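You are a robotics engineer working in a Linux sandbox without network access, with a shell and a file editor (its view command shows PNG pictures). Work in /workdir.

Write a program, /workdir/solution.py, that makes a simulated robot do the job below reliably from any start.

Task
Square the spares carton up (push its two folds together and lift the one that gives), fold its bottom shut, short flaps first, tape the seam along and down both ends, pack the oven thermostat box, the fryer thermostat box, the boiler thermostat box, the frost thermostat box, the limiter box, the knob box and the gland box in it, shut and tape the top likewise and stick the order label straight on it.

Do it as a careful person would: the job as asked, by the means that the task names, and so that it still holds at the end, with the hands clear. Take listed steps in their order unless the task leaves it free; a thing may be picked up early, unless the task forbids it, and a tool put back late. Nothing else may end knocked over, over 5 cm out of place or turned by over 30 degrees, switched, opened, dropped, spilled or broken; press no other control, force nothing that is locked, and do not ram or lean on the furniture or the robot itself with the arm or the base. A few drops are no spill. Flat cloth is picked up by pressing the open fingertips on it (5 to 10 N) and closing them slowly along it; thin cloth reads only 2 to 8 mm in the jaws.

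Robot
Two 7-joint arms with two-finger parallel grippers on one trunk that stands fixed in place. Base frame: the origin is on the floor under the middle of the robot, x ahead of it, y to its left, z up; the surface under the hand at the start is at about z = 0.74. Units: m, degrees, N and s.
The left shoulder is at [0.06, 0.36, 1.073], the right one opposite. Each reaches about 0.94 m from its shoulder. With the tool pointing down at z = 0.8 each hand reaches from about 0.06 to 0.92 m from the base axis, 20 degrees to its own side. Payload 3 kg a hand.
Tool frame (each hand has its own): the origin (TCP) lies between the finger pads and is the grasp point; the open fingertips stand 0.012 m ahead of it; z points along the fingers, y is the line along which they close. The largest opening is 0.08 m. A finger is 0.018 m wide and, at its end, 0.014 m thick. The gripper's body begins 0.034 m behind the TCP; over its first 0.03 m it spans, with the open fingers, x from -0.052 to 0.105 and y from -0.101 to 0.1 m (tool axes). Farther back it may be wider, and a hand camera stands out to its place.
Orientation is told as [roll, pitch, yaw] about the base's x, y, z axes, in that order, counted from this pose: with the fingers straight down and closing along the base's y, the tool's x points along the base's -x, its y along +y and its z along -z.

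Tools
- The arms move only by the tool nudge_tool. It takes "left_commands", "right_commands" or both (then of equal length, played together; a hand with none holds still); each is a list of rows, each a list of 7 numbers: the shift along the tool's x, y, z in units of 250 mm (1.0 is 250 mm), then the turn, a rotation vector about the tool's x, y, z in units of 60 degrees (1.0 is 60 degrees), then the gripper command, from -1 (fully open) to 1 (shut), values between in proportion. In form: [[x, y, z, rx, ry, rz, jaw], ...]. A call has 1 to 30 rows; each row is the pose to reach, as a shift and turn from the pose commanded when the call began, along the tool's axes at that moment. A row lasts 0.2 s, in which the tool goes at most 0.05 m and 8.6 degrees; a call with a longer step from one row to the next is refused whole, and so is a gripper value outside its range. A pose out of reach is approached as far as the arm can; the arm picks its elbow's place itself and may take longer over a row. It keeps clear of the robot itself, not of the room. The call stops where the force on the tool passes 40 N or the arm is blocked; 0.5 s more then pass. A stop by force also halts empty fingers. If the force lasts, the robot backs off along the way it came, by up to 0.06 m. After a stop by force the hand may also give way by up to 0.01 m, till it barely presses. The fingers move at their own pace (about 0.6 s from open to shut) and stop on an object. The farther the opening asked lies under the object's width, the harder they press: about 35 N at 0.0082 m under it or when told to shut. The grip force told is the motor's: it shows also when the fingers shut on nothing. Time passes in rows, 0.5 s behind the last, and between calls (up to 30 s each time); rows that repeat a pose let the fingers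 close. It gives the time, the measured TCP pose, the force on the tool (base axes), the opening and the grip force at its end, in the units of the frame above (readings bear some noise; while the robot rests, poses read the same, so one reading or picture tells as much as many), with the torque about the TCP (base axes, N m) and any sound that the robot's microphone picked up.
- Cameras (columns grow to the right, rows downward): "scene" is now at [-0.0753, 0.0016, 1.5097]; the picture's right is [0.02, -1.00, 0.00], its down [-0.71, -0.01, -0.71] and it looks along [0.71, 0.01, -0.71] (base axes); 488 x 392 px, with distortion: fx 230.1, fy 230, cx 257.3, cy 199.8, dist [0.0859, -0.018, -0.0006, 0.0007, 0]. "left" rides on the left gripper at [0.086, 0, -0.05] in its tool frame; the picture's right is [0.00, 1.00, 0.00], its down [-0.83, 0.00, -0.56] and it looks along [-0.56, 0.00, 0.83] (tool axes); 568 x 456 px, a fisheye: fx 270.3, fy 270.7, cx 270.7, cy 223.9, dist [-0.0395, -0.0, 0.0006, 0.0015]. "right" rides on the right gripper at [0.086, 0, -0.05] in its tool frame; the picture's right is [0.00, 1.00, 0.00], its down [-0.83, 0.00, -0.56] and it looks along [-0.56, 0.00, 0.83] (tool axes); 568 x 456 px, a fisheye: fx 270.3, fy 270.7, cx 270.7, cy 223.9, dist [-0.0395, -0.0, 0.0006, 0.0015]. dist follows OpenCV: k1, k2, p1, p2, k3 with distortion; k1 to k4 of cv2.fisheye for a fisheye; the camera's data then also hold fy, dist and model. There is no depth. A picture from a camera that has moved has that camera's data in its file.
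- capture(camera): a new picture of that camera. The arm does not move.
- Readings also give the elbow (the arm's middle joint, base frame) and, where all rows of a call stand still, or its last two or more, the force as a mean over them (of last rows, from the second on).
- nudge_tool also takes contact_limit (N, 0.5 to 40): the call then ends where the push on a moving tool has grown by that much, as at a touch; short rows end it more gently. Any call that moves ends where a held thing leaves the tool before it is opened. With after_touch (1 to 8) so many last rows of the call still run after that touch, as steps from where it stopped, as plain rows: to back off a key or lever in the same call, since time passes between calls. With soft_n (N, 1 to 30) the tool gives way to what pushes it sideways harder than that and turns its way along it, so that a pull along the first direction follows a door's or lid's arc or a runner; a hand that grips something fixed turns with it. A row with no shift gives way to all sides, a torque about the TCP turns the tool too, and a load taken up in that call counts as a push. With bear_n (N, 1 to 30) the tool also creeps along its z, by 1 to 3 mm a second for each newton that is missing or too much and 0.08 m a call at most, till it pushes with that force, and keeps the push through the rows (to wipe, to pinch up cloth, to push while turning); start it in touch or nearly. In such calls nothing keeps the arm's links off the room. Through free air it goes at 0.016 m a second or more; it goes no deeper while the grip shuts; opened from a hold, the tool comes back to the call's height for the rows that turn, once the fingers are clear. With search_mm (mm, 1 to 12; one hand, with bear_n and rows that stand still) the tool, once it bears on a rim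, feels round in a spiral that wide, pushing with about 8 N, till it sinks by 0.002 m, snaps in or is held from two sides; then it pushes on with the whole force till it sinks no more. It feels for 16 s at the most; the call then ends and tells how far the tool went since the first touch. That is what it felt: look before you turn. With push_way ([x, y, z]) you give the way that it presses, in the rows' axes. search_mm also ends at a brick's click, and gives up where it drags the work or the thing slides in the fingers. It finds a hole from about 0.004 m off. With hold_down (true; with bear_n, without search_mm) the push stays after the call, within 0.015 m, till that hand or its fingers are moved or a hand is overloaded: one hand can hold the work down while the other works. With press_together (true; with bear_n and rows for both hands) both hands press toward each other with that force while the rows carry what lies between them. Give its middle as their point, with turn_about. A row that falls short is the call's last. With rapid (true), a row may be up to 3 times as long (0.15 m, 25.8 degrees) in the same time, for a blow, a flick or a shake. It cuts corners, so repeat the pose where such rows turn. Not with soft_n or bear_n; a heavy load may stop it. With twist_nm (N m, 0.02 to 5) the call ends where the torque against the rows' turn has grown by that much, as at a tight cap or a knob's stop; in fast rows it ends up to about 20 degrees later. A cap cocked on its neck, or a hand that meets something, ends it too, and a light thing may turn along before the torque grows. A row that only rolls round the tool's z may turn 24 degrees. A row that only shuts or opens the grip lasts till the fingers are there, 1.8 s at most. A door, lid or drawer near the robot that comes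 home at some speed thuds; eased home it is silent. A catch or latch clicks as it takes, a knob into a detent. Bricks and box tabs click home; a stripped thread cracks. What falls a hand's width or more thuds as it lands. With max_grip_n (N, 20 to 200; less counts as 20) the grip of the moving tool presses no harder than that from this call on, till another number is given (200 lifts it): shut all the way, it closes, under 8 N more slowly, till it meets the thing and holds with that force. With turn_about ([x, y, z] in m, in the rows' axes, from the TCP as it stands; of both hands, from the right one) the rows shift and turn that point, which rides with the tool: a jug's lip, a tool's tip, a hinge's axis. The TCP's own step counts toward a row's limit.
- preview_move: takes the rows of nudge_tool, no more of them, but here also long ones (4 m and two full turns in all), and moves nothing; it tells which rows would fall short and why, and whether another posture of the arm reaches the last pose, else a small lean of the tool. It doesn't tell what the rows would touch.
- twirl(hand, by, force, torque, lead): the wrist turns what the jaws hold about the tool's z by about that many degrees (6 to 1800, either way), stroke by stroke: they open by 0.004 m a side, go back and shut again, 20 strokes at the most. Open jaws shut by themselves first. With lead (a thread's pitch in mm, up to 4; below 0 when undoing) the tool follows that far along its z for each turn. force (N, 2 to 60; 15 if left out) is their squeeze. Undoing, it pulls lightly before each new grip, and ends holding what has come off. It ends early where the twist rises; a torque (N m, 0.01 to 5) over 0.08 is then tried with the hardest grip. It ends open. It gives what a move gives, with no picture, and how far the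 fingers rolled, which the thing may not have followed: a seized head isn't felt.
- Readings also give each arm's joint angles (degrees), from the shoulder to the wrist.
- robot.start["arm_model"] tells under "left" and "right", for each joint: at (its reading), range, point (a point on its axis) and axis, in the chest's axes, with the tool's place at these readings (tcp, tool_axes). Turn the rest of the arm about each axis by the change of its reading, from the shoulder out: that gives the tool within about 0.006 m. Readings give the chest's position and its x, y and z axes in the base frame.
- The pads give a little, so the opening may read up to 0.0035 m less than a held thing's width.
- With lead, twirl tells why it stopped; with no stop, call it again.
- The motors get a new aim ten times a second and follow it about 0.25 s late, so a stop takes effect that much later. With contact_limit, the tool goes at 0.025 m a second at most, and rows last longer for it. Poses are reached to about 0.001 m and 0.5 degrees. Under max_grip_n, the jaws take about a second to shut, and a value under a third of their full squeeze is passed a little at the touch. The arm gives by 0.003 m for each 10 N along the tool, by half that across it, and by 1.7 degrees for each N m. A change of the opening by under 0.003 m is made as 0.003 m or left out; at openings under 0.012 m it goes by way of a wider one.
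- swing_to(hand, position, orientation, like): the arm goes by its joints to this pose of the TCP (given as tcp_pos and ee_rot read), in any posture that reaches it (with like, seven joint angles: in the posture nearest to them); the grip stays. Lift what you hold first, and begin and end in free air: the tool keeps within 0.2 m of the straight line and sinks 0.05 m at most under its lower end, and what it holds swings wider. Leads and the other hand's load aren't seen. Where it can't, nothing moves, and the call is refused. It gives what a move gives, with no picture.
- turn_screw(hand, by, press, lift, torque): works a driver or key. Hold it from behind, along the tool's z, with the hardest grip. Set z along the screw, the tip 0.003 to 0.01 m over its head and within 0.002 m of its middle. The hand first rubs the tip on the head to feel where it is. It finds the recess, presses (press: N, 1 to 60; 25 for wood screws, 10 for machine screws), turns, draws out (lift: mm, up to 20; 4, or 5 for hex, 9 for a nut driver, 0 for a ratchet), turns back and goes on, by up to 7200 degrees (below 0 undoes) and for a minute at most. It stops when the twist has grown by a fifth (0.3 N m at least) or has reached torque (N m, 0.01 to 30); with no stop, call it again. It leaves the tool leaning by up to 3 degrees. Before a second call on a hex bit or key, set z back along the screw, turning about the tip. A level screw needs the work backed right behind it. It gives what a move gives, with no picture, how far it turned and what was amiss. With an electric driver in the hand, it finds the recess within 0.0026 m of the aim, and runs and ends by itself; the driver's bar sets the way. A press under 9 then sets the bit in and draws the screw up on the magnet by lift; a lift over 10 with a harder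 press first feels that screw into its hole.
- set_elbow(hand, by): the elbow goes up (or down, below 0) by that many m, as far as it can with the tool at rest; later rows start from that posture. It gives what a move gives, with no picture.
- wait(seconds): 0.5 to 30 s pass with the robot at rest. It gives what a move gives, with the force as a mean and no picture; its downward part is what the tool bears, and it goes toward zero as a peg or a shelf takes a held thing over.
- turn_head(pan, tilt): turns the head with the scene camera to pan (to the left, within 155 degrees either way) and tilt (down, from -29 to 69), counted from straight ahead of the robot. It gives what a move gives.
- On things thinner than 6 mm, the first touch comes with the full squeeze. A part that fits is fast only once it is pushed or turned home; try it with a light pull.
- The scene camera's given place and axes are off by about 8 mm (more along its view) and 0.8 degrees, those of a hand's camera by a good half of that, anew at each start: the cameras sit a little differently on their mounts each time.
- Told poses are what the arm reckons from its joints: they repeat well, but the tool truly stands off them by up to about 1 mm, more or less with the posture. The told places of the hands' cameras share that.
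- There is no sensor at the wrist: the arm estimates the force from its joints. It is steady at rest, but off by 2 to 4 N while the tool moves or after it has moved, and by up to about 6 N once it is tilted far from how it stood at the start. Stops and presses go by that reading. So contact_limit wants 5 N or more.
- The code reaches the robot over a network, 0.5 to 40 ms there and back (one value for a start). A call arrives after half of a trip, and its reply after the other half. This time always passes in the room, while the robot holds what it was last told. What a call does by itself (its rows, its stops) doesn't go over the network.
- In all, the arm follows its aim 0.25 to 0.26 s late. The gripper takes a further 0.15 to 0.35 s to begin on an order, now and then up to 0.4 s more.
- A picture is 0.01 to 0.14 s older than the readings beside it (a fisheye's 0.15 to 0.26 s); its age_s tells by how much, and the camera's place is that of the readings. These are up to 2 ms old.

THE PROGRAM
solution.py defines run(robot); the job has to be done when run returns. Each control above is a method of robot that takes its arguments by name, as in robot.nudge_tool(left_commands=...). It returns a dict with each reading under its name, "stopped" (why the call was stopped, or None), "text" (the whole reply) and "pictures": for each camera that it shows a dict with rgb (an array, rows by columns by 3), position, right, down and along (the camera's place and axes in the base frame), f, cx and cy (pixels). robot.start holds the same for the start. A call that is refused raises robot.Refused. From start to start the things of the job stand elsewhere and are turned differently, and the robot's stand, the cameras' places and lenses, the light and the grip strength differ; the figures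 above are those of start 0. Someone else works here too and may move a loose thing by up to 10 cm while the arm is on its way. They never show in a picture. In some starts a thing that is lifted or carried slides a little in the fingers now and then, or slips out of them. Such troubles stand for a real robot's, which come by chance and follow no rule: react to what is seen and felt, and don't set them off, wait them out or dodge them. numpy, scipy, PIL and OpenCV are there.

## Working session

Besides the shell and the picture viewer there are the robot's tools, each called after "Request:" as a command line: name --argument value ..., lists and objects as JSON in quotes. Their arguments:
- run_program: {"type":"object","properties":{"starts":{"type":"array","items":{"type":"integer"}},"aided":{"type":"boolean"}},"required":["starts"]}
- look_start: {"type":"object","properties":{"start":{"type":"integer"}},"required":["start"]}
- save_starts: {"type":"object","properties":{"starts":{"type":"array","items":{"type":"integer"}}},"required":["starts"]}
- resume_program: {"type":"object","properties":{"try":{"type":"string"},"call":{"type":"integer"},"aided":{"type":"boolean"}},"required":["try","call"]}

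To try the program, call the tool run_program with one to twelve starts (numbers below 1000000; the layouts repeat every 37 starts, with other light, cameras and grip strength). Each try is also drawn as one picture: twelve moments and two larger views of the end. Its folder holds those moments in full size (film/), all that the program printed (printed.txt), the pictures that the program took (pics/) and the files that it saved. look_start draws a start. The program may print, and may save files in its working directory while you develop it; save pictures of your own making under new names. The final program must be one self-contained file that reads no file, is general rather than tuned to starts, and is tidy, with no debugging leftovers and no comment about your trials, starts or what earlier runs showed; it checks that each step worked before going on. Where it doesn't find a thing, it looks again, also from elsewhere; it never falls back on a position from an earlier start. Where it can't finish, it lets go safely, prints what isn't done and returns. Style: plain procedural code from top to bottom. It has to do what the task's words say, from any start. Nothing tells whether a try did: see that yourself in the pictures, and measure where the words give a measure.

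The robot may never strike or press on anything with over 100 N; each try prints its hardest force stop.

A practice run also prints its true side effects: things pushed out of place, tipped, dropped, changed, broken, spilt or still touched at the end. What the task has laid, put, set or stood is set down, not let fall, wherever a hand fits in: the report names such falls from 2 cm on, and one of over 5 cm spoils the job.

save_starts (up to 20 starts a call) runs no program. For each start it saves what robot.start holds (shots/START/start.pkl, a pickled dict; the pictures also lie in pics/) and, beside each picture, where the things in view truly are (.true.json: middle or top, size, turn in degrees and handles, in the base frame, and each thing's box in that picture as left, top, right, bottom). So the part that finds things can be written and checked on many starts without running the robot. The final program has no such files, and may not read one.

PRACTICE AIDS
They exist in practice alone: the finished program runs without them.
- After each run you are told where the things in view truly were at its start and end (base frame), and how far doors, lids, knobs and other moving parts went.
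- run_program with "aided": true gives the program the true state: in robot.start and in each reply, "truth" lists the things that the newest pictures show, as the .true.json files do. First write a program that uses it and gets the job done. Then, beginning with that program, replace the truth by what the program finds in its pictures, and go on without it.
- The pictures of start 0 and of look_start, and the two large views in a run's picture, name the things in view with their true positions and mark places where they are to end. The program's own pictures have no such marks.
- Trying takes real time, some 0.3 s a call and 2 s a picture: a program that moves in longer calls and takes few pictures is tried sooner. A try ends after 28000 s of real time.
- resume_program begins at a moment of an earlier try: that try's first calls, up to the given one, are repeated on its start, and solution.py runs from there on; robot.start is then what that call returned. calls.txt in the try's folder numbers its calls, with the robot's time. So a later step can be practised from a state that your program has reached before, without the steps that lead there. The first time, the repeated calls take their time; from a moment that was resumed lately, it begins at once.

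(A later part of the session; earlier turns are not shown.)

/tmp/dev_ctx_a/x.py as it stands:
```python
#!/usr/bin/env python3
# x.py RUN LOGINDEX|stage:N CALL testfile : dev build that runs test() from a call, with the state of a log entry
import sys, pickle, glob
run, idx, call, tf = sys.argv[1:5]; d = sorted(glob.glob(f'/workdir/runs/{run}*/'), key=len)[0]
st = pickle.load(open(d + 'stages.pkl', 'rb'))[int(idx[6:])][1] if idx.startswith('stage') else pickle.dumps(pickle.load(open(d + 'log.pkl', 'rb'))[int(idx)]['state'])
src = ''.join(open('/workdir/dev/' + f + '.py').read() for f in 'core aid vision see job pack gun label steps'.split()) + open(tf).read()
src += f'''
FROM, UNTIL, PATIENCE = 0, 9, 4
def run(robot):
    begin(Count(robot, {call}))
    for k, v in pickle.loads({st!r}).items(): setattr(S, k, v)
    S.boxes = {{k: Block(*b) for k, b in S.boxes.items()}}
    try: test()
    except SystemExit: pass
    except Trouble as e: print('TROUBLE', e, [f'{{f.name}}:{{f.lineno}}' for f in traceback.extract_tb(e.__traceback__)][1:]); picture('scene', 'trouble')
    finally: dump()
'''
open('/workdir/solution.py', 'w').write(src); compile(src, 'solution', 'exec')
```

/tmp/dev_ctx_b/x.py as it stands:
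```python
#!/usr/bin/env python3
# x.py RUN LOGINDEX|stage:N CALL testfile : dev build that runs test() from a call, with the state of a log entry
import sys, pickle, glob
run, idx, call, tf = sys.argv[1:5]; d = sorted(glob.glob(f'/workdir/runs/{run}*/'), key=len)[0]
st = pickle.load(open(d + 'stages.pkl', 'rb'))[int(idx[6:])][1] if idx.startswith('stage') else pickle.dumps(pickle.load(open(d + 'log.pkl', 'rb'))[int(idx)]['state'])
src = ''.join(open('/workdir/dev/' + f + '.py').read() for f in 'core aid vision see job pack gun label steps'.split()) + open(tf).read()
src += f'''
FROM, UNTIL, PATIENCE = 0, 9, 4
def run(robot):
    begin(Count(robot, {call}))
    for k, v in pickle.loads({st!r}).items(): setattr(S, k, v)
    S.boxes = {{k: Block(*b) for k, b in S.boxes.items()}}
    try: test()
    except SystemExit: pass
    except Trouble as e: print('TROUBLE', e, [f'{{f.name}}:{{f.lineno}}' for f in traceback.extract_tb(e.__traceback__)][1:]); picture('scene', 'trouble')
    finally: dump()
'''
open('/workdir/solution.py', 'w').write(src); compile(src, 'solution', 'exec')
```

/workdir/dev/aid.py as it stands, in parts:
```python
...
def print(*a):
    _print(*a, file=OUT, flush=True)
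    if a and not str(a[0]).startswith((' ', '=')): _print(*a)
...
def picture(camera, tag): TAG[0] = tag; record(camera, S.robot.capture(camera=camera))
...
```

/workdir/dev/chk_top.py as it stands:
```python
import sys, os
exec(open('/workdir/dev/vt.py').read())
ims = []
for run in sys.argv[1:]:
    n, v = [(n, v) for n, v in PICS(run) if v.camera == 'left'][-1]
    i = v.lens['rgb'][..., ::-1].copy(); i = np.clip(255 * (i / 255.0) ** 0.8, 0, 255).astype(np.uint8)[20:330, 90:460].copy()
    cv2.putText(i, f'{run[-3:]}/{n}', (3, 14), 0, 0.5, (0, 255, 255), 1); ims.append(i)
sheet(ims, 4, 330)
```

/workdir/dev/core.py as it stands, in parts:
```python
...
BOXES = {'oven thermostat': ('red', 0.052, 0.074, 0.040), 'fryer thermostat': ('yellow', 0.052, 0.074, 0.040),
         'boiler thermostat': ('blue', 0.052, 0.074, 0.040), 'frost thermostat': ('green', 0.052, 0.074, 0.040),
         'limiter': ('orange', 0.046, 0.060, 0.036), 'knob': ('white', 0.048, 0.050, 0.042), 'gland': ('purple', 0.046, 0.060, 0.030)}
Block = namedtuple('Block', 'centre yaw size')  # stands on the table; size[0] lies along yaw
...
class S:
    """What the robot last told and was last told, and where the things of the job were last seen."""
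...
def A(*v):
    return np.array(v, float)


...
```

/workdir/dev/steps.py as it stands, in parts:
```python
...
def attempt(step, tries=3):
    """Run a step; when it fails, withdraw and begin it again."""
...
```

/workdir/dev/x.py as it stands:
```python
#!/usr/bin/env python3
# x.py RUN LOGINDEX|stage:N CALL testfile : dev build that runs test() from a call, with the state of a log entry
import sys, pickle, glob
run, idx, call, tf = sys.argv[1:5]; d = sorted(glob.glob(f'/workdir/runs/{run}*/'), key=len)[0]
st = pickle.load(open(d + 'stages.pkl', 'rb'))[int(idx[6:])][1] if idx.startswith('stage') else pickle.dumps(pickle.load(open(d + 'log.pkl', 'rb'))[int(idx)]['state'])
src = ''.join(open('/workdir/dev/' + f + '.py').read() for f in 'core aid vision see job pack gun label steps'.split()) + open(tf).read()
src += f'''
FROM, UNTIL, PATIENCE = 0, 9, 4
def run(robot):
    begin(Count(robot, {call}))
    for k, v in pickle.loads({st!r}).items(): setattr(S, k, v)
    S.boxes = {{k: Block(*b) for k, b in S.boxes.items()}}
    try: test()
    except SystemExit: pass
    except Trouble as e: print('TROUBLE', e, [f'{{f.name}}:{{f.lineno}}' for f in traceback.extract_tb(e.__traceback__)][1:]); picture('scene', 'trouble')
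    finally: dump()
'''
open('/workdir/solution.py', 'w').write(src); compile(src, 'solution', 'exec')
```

View /workdir/view/tails150.png

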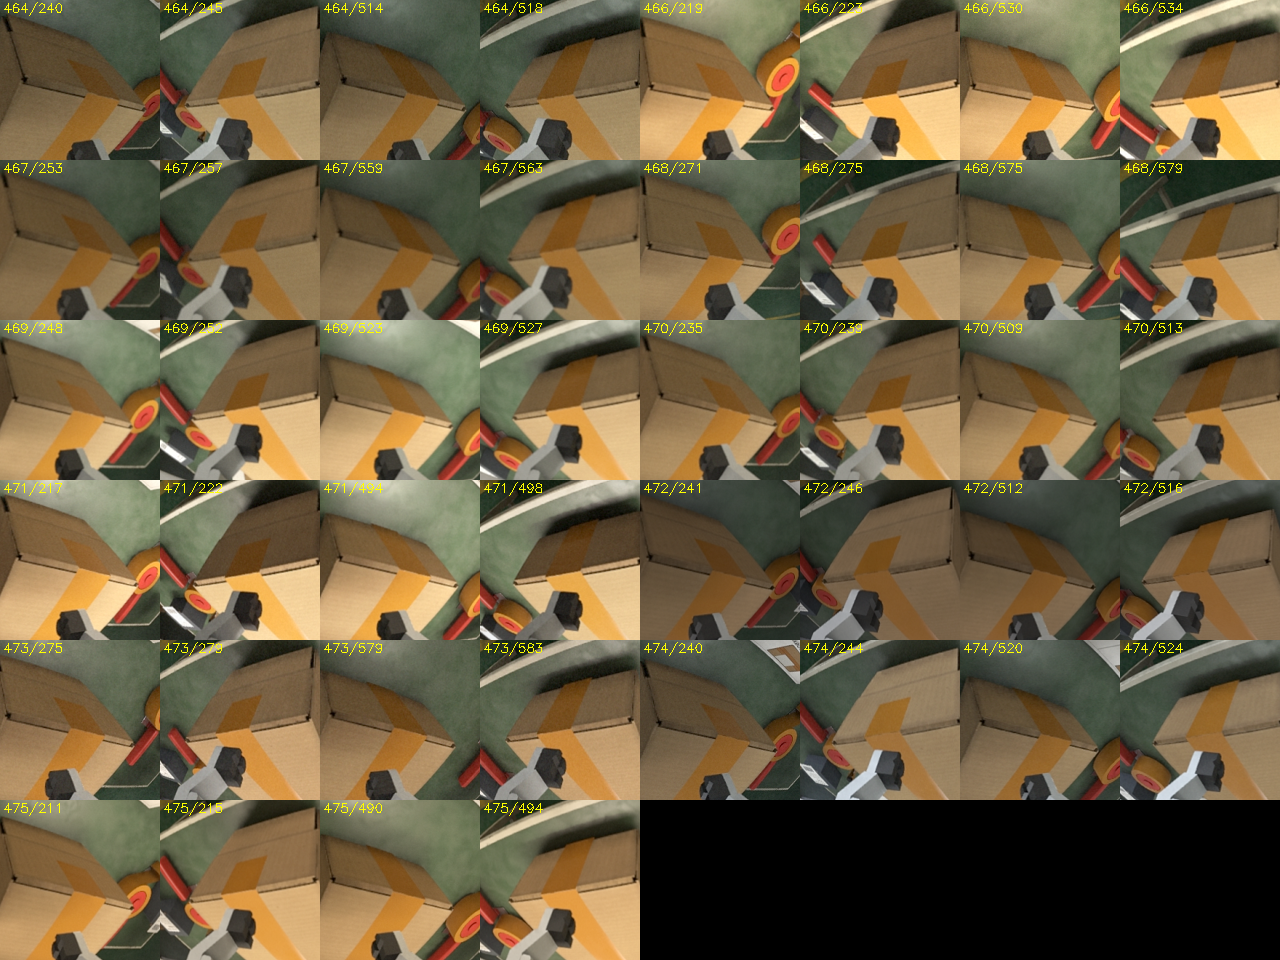

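View /workdir/view/inside150.png

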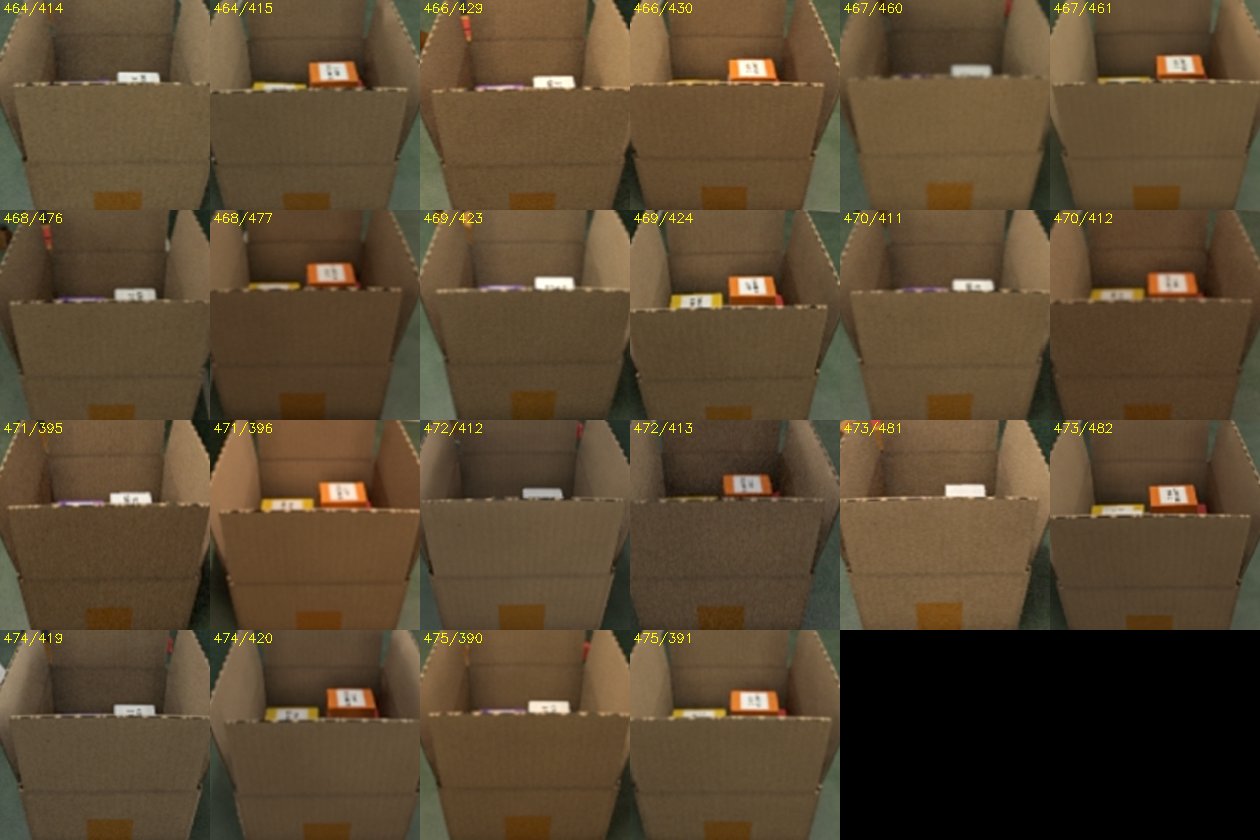

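View /workdir/view/top150.png

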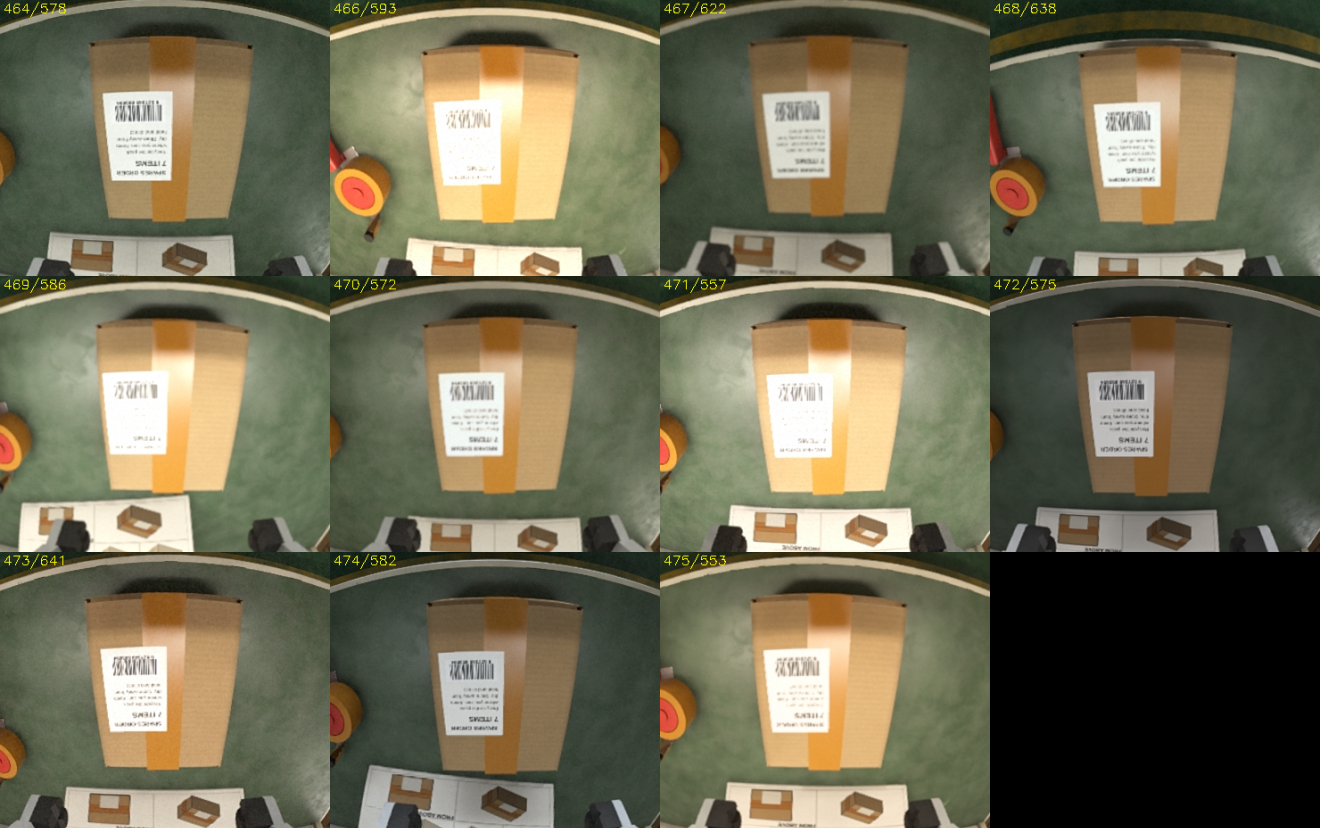

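```bash
cd /workdir/dev
cat > t5.py <<'E'
def test():
    S.centre, S.yaw, S.home = A(0.635, 0.002, 0), 90, None
    S.boxes = {'limiter': Block(A(0.56, 0.38, 0), 78, BOXES['limiter'][1:]), 'knob': Block(A(0.79, 0.3, 0), 71, BOXES['knob'][1:]), 'gland': Block(A(0.83, 0.47, 0), 73, BOXES['gland'][1:])}
    attempt(pack_boxes); picture('scene', 'packed')
    print('LEFT', list(S.boxes), S.piles)
E
./x.py 150_start465 0 338 t5.py
```

```text
(no output)
```

Request:
resume_program --try "150_start465" --call 338 --aided true

```text
start 465: the program ran to its end; ended at 794 s after 84 calls; force stops 0; side effects: none; picture: runs/151_start465/film.png
truly, at the start (base frame, m): spares carton middle [0.612, 0.074, 0.742], turned -66.0 degrees; oven thermostat box middle [0.581, 0.502, 0.76], turned 161.0 degrees; spares carton inside top [0.571, 0.056, 0.828], turned -66.0 degrees; fryer thermostat box middle [0.691, 0.321, 0.76], turned -162.0 degrees; boiler thermostat box middle [0.914, 0.342, 0.76], turned -83.0 degrees; frost thermostat box middle [0.689, 0.47, 0.76], turned -54.0 degrees; limiter box middle [0.561, 0.381, 0.758], turned -102.0 degrees; knob box middle [0.793, 0.3, 0.761], turned -109.0 degrees; gland box middle [0.832, 0.47, 0.755], turned 73.0 degrees; order label middle [0.663, -0.456, 0.815], turned -88.0 degrees; spares carton back bottom flap middle [0.597, -0.119, 0.752], turned to 0.0 degrees (shut 90.0, open 0.0); spares carton back wall middle [0.682, -0.081, 0.752], turned to 178.0 degrees (shut 90.0, open 0.0); spares carton back top flap middle [0.768, -0.042, 0.752], turned to 0.0 degrees (shut 90.0, open 0.0); red tape gun middle [0.685, -0.29, 0.769], turned -6.0 degrees; spares carton front bottom flap middle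 [0.527, 0.035, 0.742], turned to 0.0 degrees (shut 90.0, open 0.0); spares carton left bottom flap middle [0.516, 0.069, 0.749], turned to 0.0 degrees (shut 90.0, open 0.0)
truly, at the end (base frame, m): spares carton middle [0.722, 0.003, 0.792], turned -90.0 degrees; oven thermostat box middle [0.678, 0.065, 0.767], turned -90.0 degrees; fryer thermostat box middle [0.593, 0.06, 0.767], turned 90.0 degrees; boiler thermostat box middle [0.675, -0.012, 0.766], turned 91.0 degrees; frost thermostat box middle [0.595, -0.013, 0.766], turned -89.0 degrees; limiter box middle [0.668, 0.06, 0.805], turned -90.0 degrees; knob box middle [0.606, -0.014, 0.807], turned 91.0 degrees; gland box middle [0.669, -0.013, 0.801], turned 91.0 degrees; order label middle [0.663, -0.456, 0.815], turned -88.0 degrees; spares carton front top flap middle [0.728, 0.003, 0.886], turned to -8.4 degrees (shut 90.0, open 0.0); spares carton back top flap middle [0.542, 0.002, 0.886], turned to -8.9 degrees (shut 90.0, open 0.0); spares carton left top flap middle [0.634, 0.124, 0.882], turned to 0.0 degrees (shut 90.0, open 0.0); spares carton right top flap middle [0.636, -0.12, 0.882], turned to -0.6 degrees (shut 90.0, open 0.0); spares carton back wall middle [0.548, 0.002, 0.792], turned to 90.1 degrees (shut 90.0, open 0.0); spares carton left wall middle [0.634, 0.124, 0.792], turned to 89.9 degrees (shut 90.0, open 0.0); spares carton right wall middle [0.636, -0.119, 0.792], turned to 89.9 degrees (shut 90.0, open 0.0)
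truly, parts that move: spares carton back bottom flap turns from 90 (shut) to 0 (open) degrees: 0 at the start, 0 to 90.3 on the way, 90.1 at the end; spares carton back wall turns from 90 (shut) to 0 (open) degrees: 178 at the start, 45 to 178 on the way, 90.1 at the end; spares carton back top flap turns from 90 (shut) to 0 (open) degrees: 0 at the start, -25.4 to 0.6 on the way, -8.9 at the end; spares carton front bottom flap turns from 90 (shut) to 0 (open) degrees: 0 at the start, 0 to 90.3 on the way, 90.1 at the end; spares carton left bottom flap turns from 90 (shut) to 0 (open) degrees: 0 at the start, 0 to 99.3 on the way, 89.8 at the end; spares carton left wall turns from 90 (shut) to 0 (open) degrees: 2 at the start, 2 to 135 on the way, 89.9 at the end; spares carton left top flap turns from 90 (shut) to 0 (open) degrees: 0 at the start, 0 to 0 on the way, 0 at the end; spares carton front top flap turns from 90 (shut) to 0 (open) degrees: 0 at the start, -24.4 to 0.9 on the way, -8.4 at the end
The gland box: the gland box is not in the jaws
LEFT [] [0.076, 0.04, 0.07, 0.082]
```

```bash
cd /workdir/dev; ./b.py; cp /workdir/solution.py sol_152.py; diff sol_150.py sol_152.py; python3 -c "import ast;ast.parse(open('/workdir/solution.py').read());print('ok')"; grep -n "DEV\|truth\|pickle\|[^_]open(" /workdir/solution.py; head -30 /workdir/solution.py
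```

```text
unused set()
1767 lines; longest 140 ; over 140: 0
387c387
<     """How well each pixel matches a colour."""
---
>     """How well each pixel matches a colour, which is given by its name or as a range."""
389c389,390
<         view.masks[colour] = paint_mask(view, colour) if colour in PAINTS else card_mask(view) if colour == 'card' else white_mask(view)
---
>         named = {'card': card_mask, 'white': white_mask}.get(colour)
>         view.masks[colour] = named(view) if named else paint_mask(view, colour) if colour in PAINTS else matching(view, *colour)
611c612
< def box_model(name, size, depth=1.0):
---
> def box_model(size, colour, depth):
613c614
<     return lambda v: [Prism(BOXES[name][0], block(v, v[2], A(1, 1, depth) * size, TABLE + (1 - depth) * size[2]), None)]
---
>     return lambda v: [Prism(colour, block(v, v[2], A(1, 1, depth) * size, TABLE + (1 - depth) * size[2]), None)]
633c634,635
<     for starts, (size, doubt), depth in product((plain, shaken), (((a, b, c), 0), ((c, b, a), 0.15), ((c, a, b), 0.15)), (1, 0.01)):
---
>     looks = [(colour, 1), (colour, 0.01)] + [(PAINTS['orange'], 1)] * (colour == 'orange')  # filled in, orange runs into the carton's brown
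>     for starts, (size, doubt), seen_as in product((plain, shaken), (((a, b, c), 0), ((c, b, a), 0.15), ((c, a, b), 0.15)), looks):
635c637
<             found = best_fit(views, box_model(name, size, depth), starts, A(0.02, 0.02, 40), 0.014, 0.93)
---
>             found = best_fit(views, box_model(size, *seen_as), starts, A(0.02, 0.02, 40), 0.014, 0.93)
ok
"""Make up the spares carton, pack the seven boxes in it, tape it shut and label it.

The steps are listed in STEPS at the end. Things are found by fitting their outlines to the pictures. Each step checks
its own work, and is begun again from a fresh look when something has slipped or been moved. Units: m and degrees.
"""
from collections import namedtuple
from contextlib import suppress
from itertools import product
from types import SimpleNamespace

import cv2
import numpy as np
from scipy.ndimage import correlate1d
from scipy.optimize import least_squares
from scipy.spatial.transform import Rotation as Rot

X, Y, Z = np.eye(3)
DOWN = np.diag([-1.0, 1.0, -1.0])  # tool axes with the fingers down, closing along y
SIDE = {'left': 1, 'right': -1}
SHOULDER = {hand: 0.06 * X + 0.36 * side * Y for hand, side in SIDE.items()}  # seen from above
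TABLE, ABOVE = 0.74, 1.0  # heights of the table and for carrying

LONG, WIDE, CARD, FLAP = 0.120, 0.085, 0.004, 0.085  # the carton: half its inside length and width, thickness, length of a flap
BOTTOM_UP, TOP_UP = 0.929, 0.845  # height of its shut upper face, either way up
HUB = np.array([0.0775, 0.0263, 0])  # the middle of the tape gun's roll, from the place of its grip
LABEL_Z = 0.815  # height of the label on its feeder
BOXES = {'oven thermostat': ('red', 0.052, 0.074, 0.040), 'fryer thermostat': ('yellow', 0.052, 0.074, 0.040),
         'boiler thermostat': ('blue', 0.052, 0.074, 0.040), 'frost thermostat': ('green', 0.052, 0.074, 0.040),
         'limiter': ('orange', 0.046, 0.060, 0.036), 'knob': ('white', 0.048, 0.050, 0.042), 'gland': ('purple', 0.046, 0.060, 0.030)}
Block = namedtuple('Block', 'centre yaw size')  # stands on the table; size[0] lies along yaw
```

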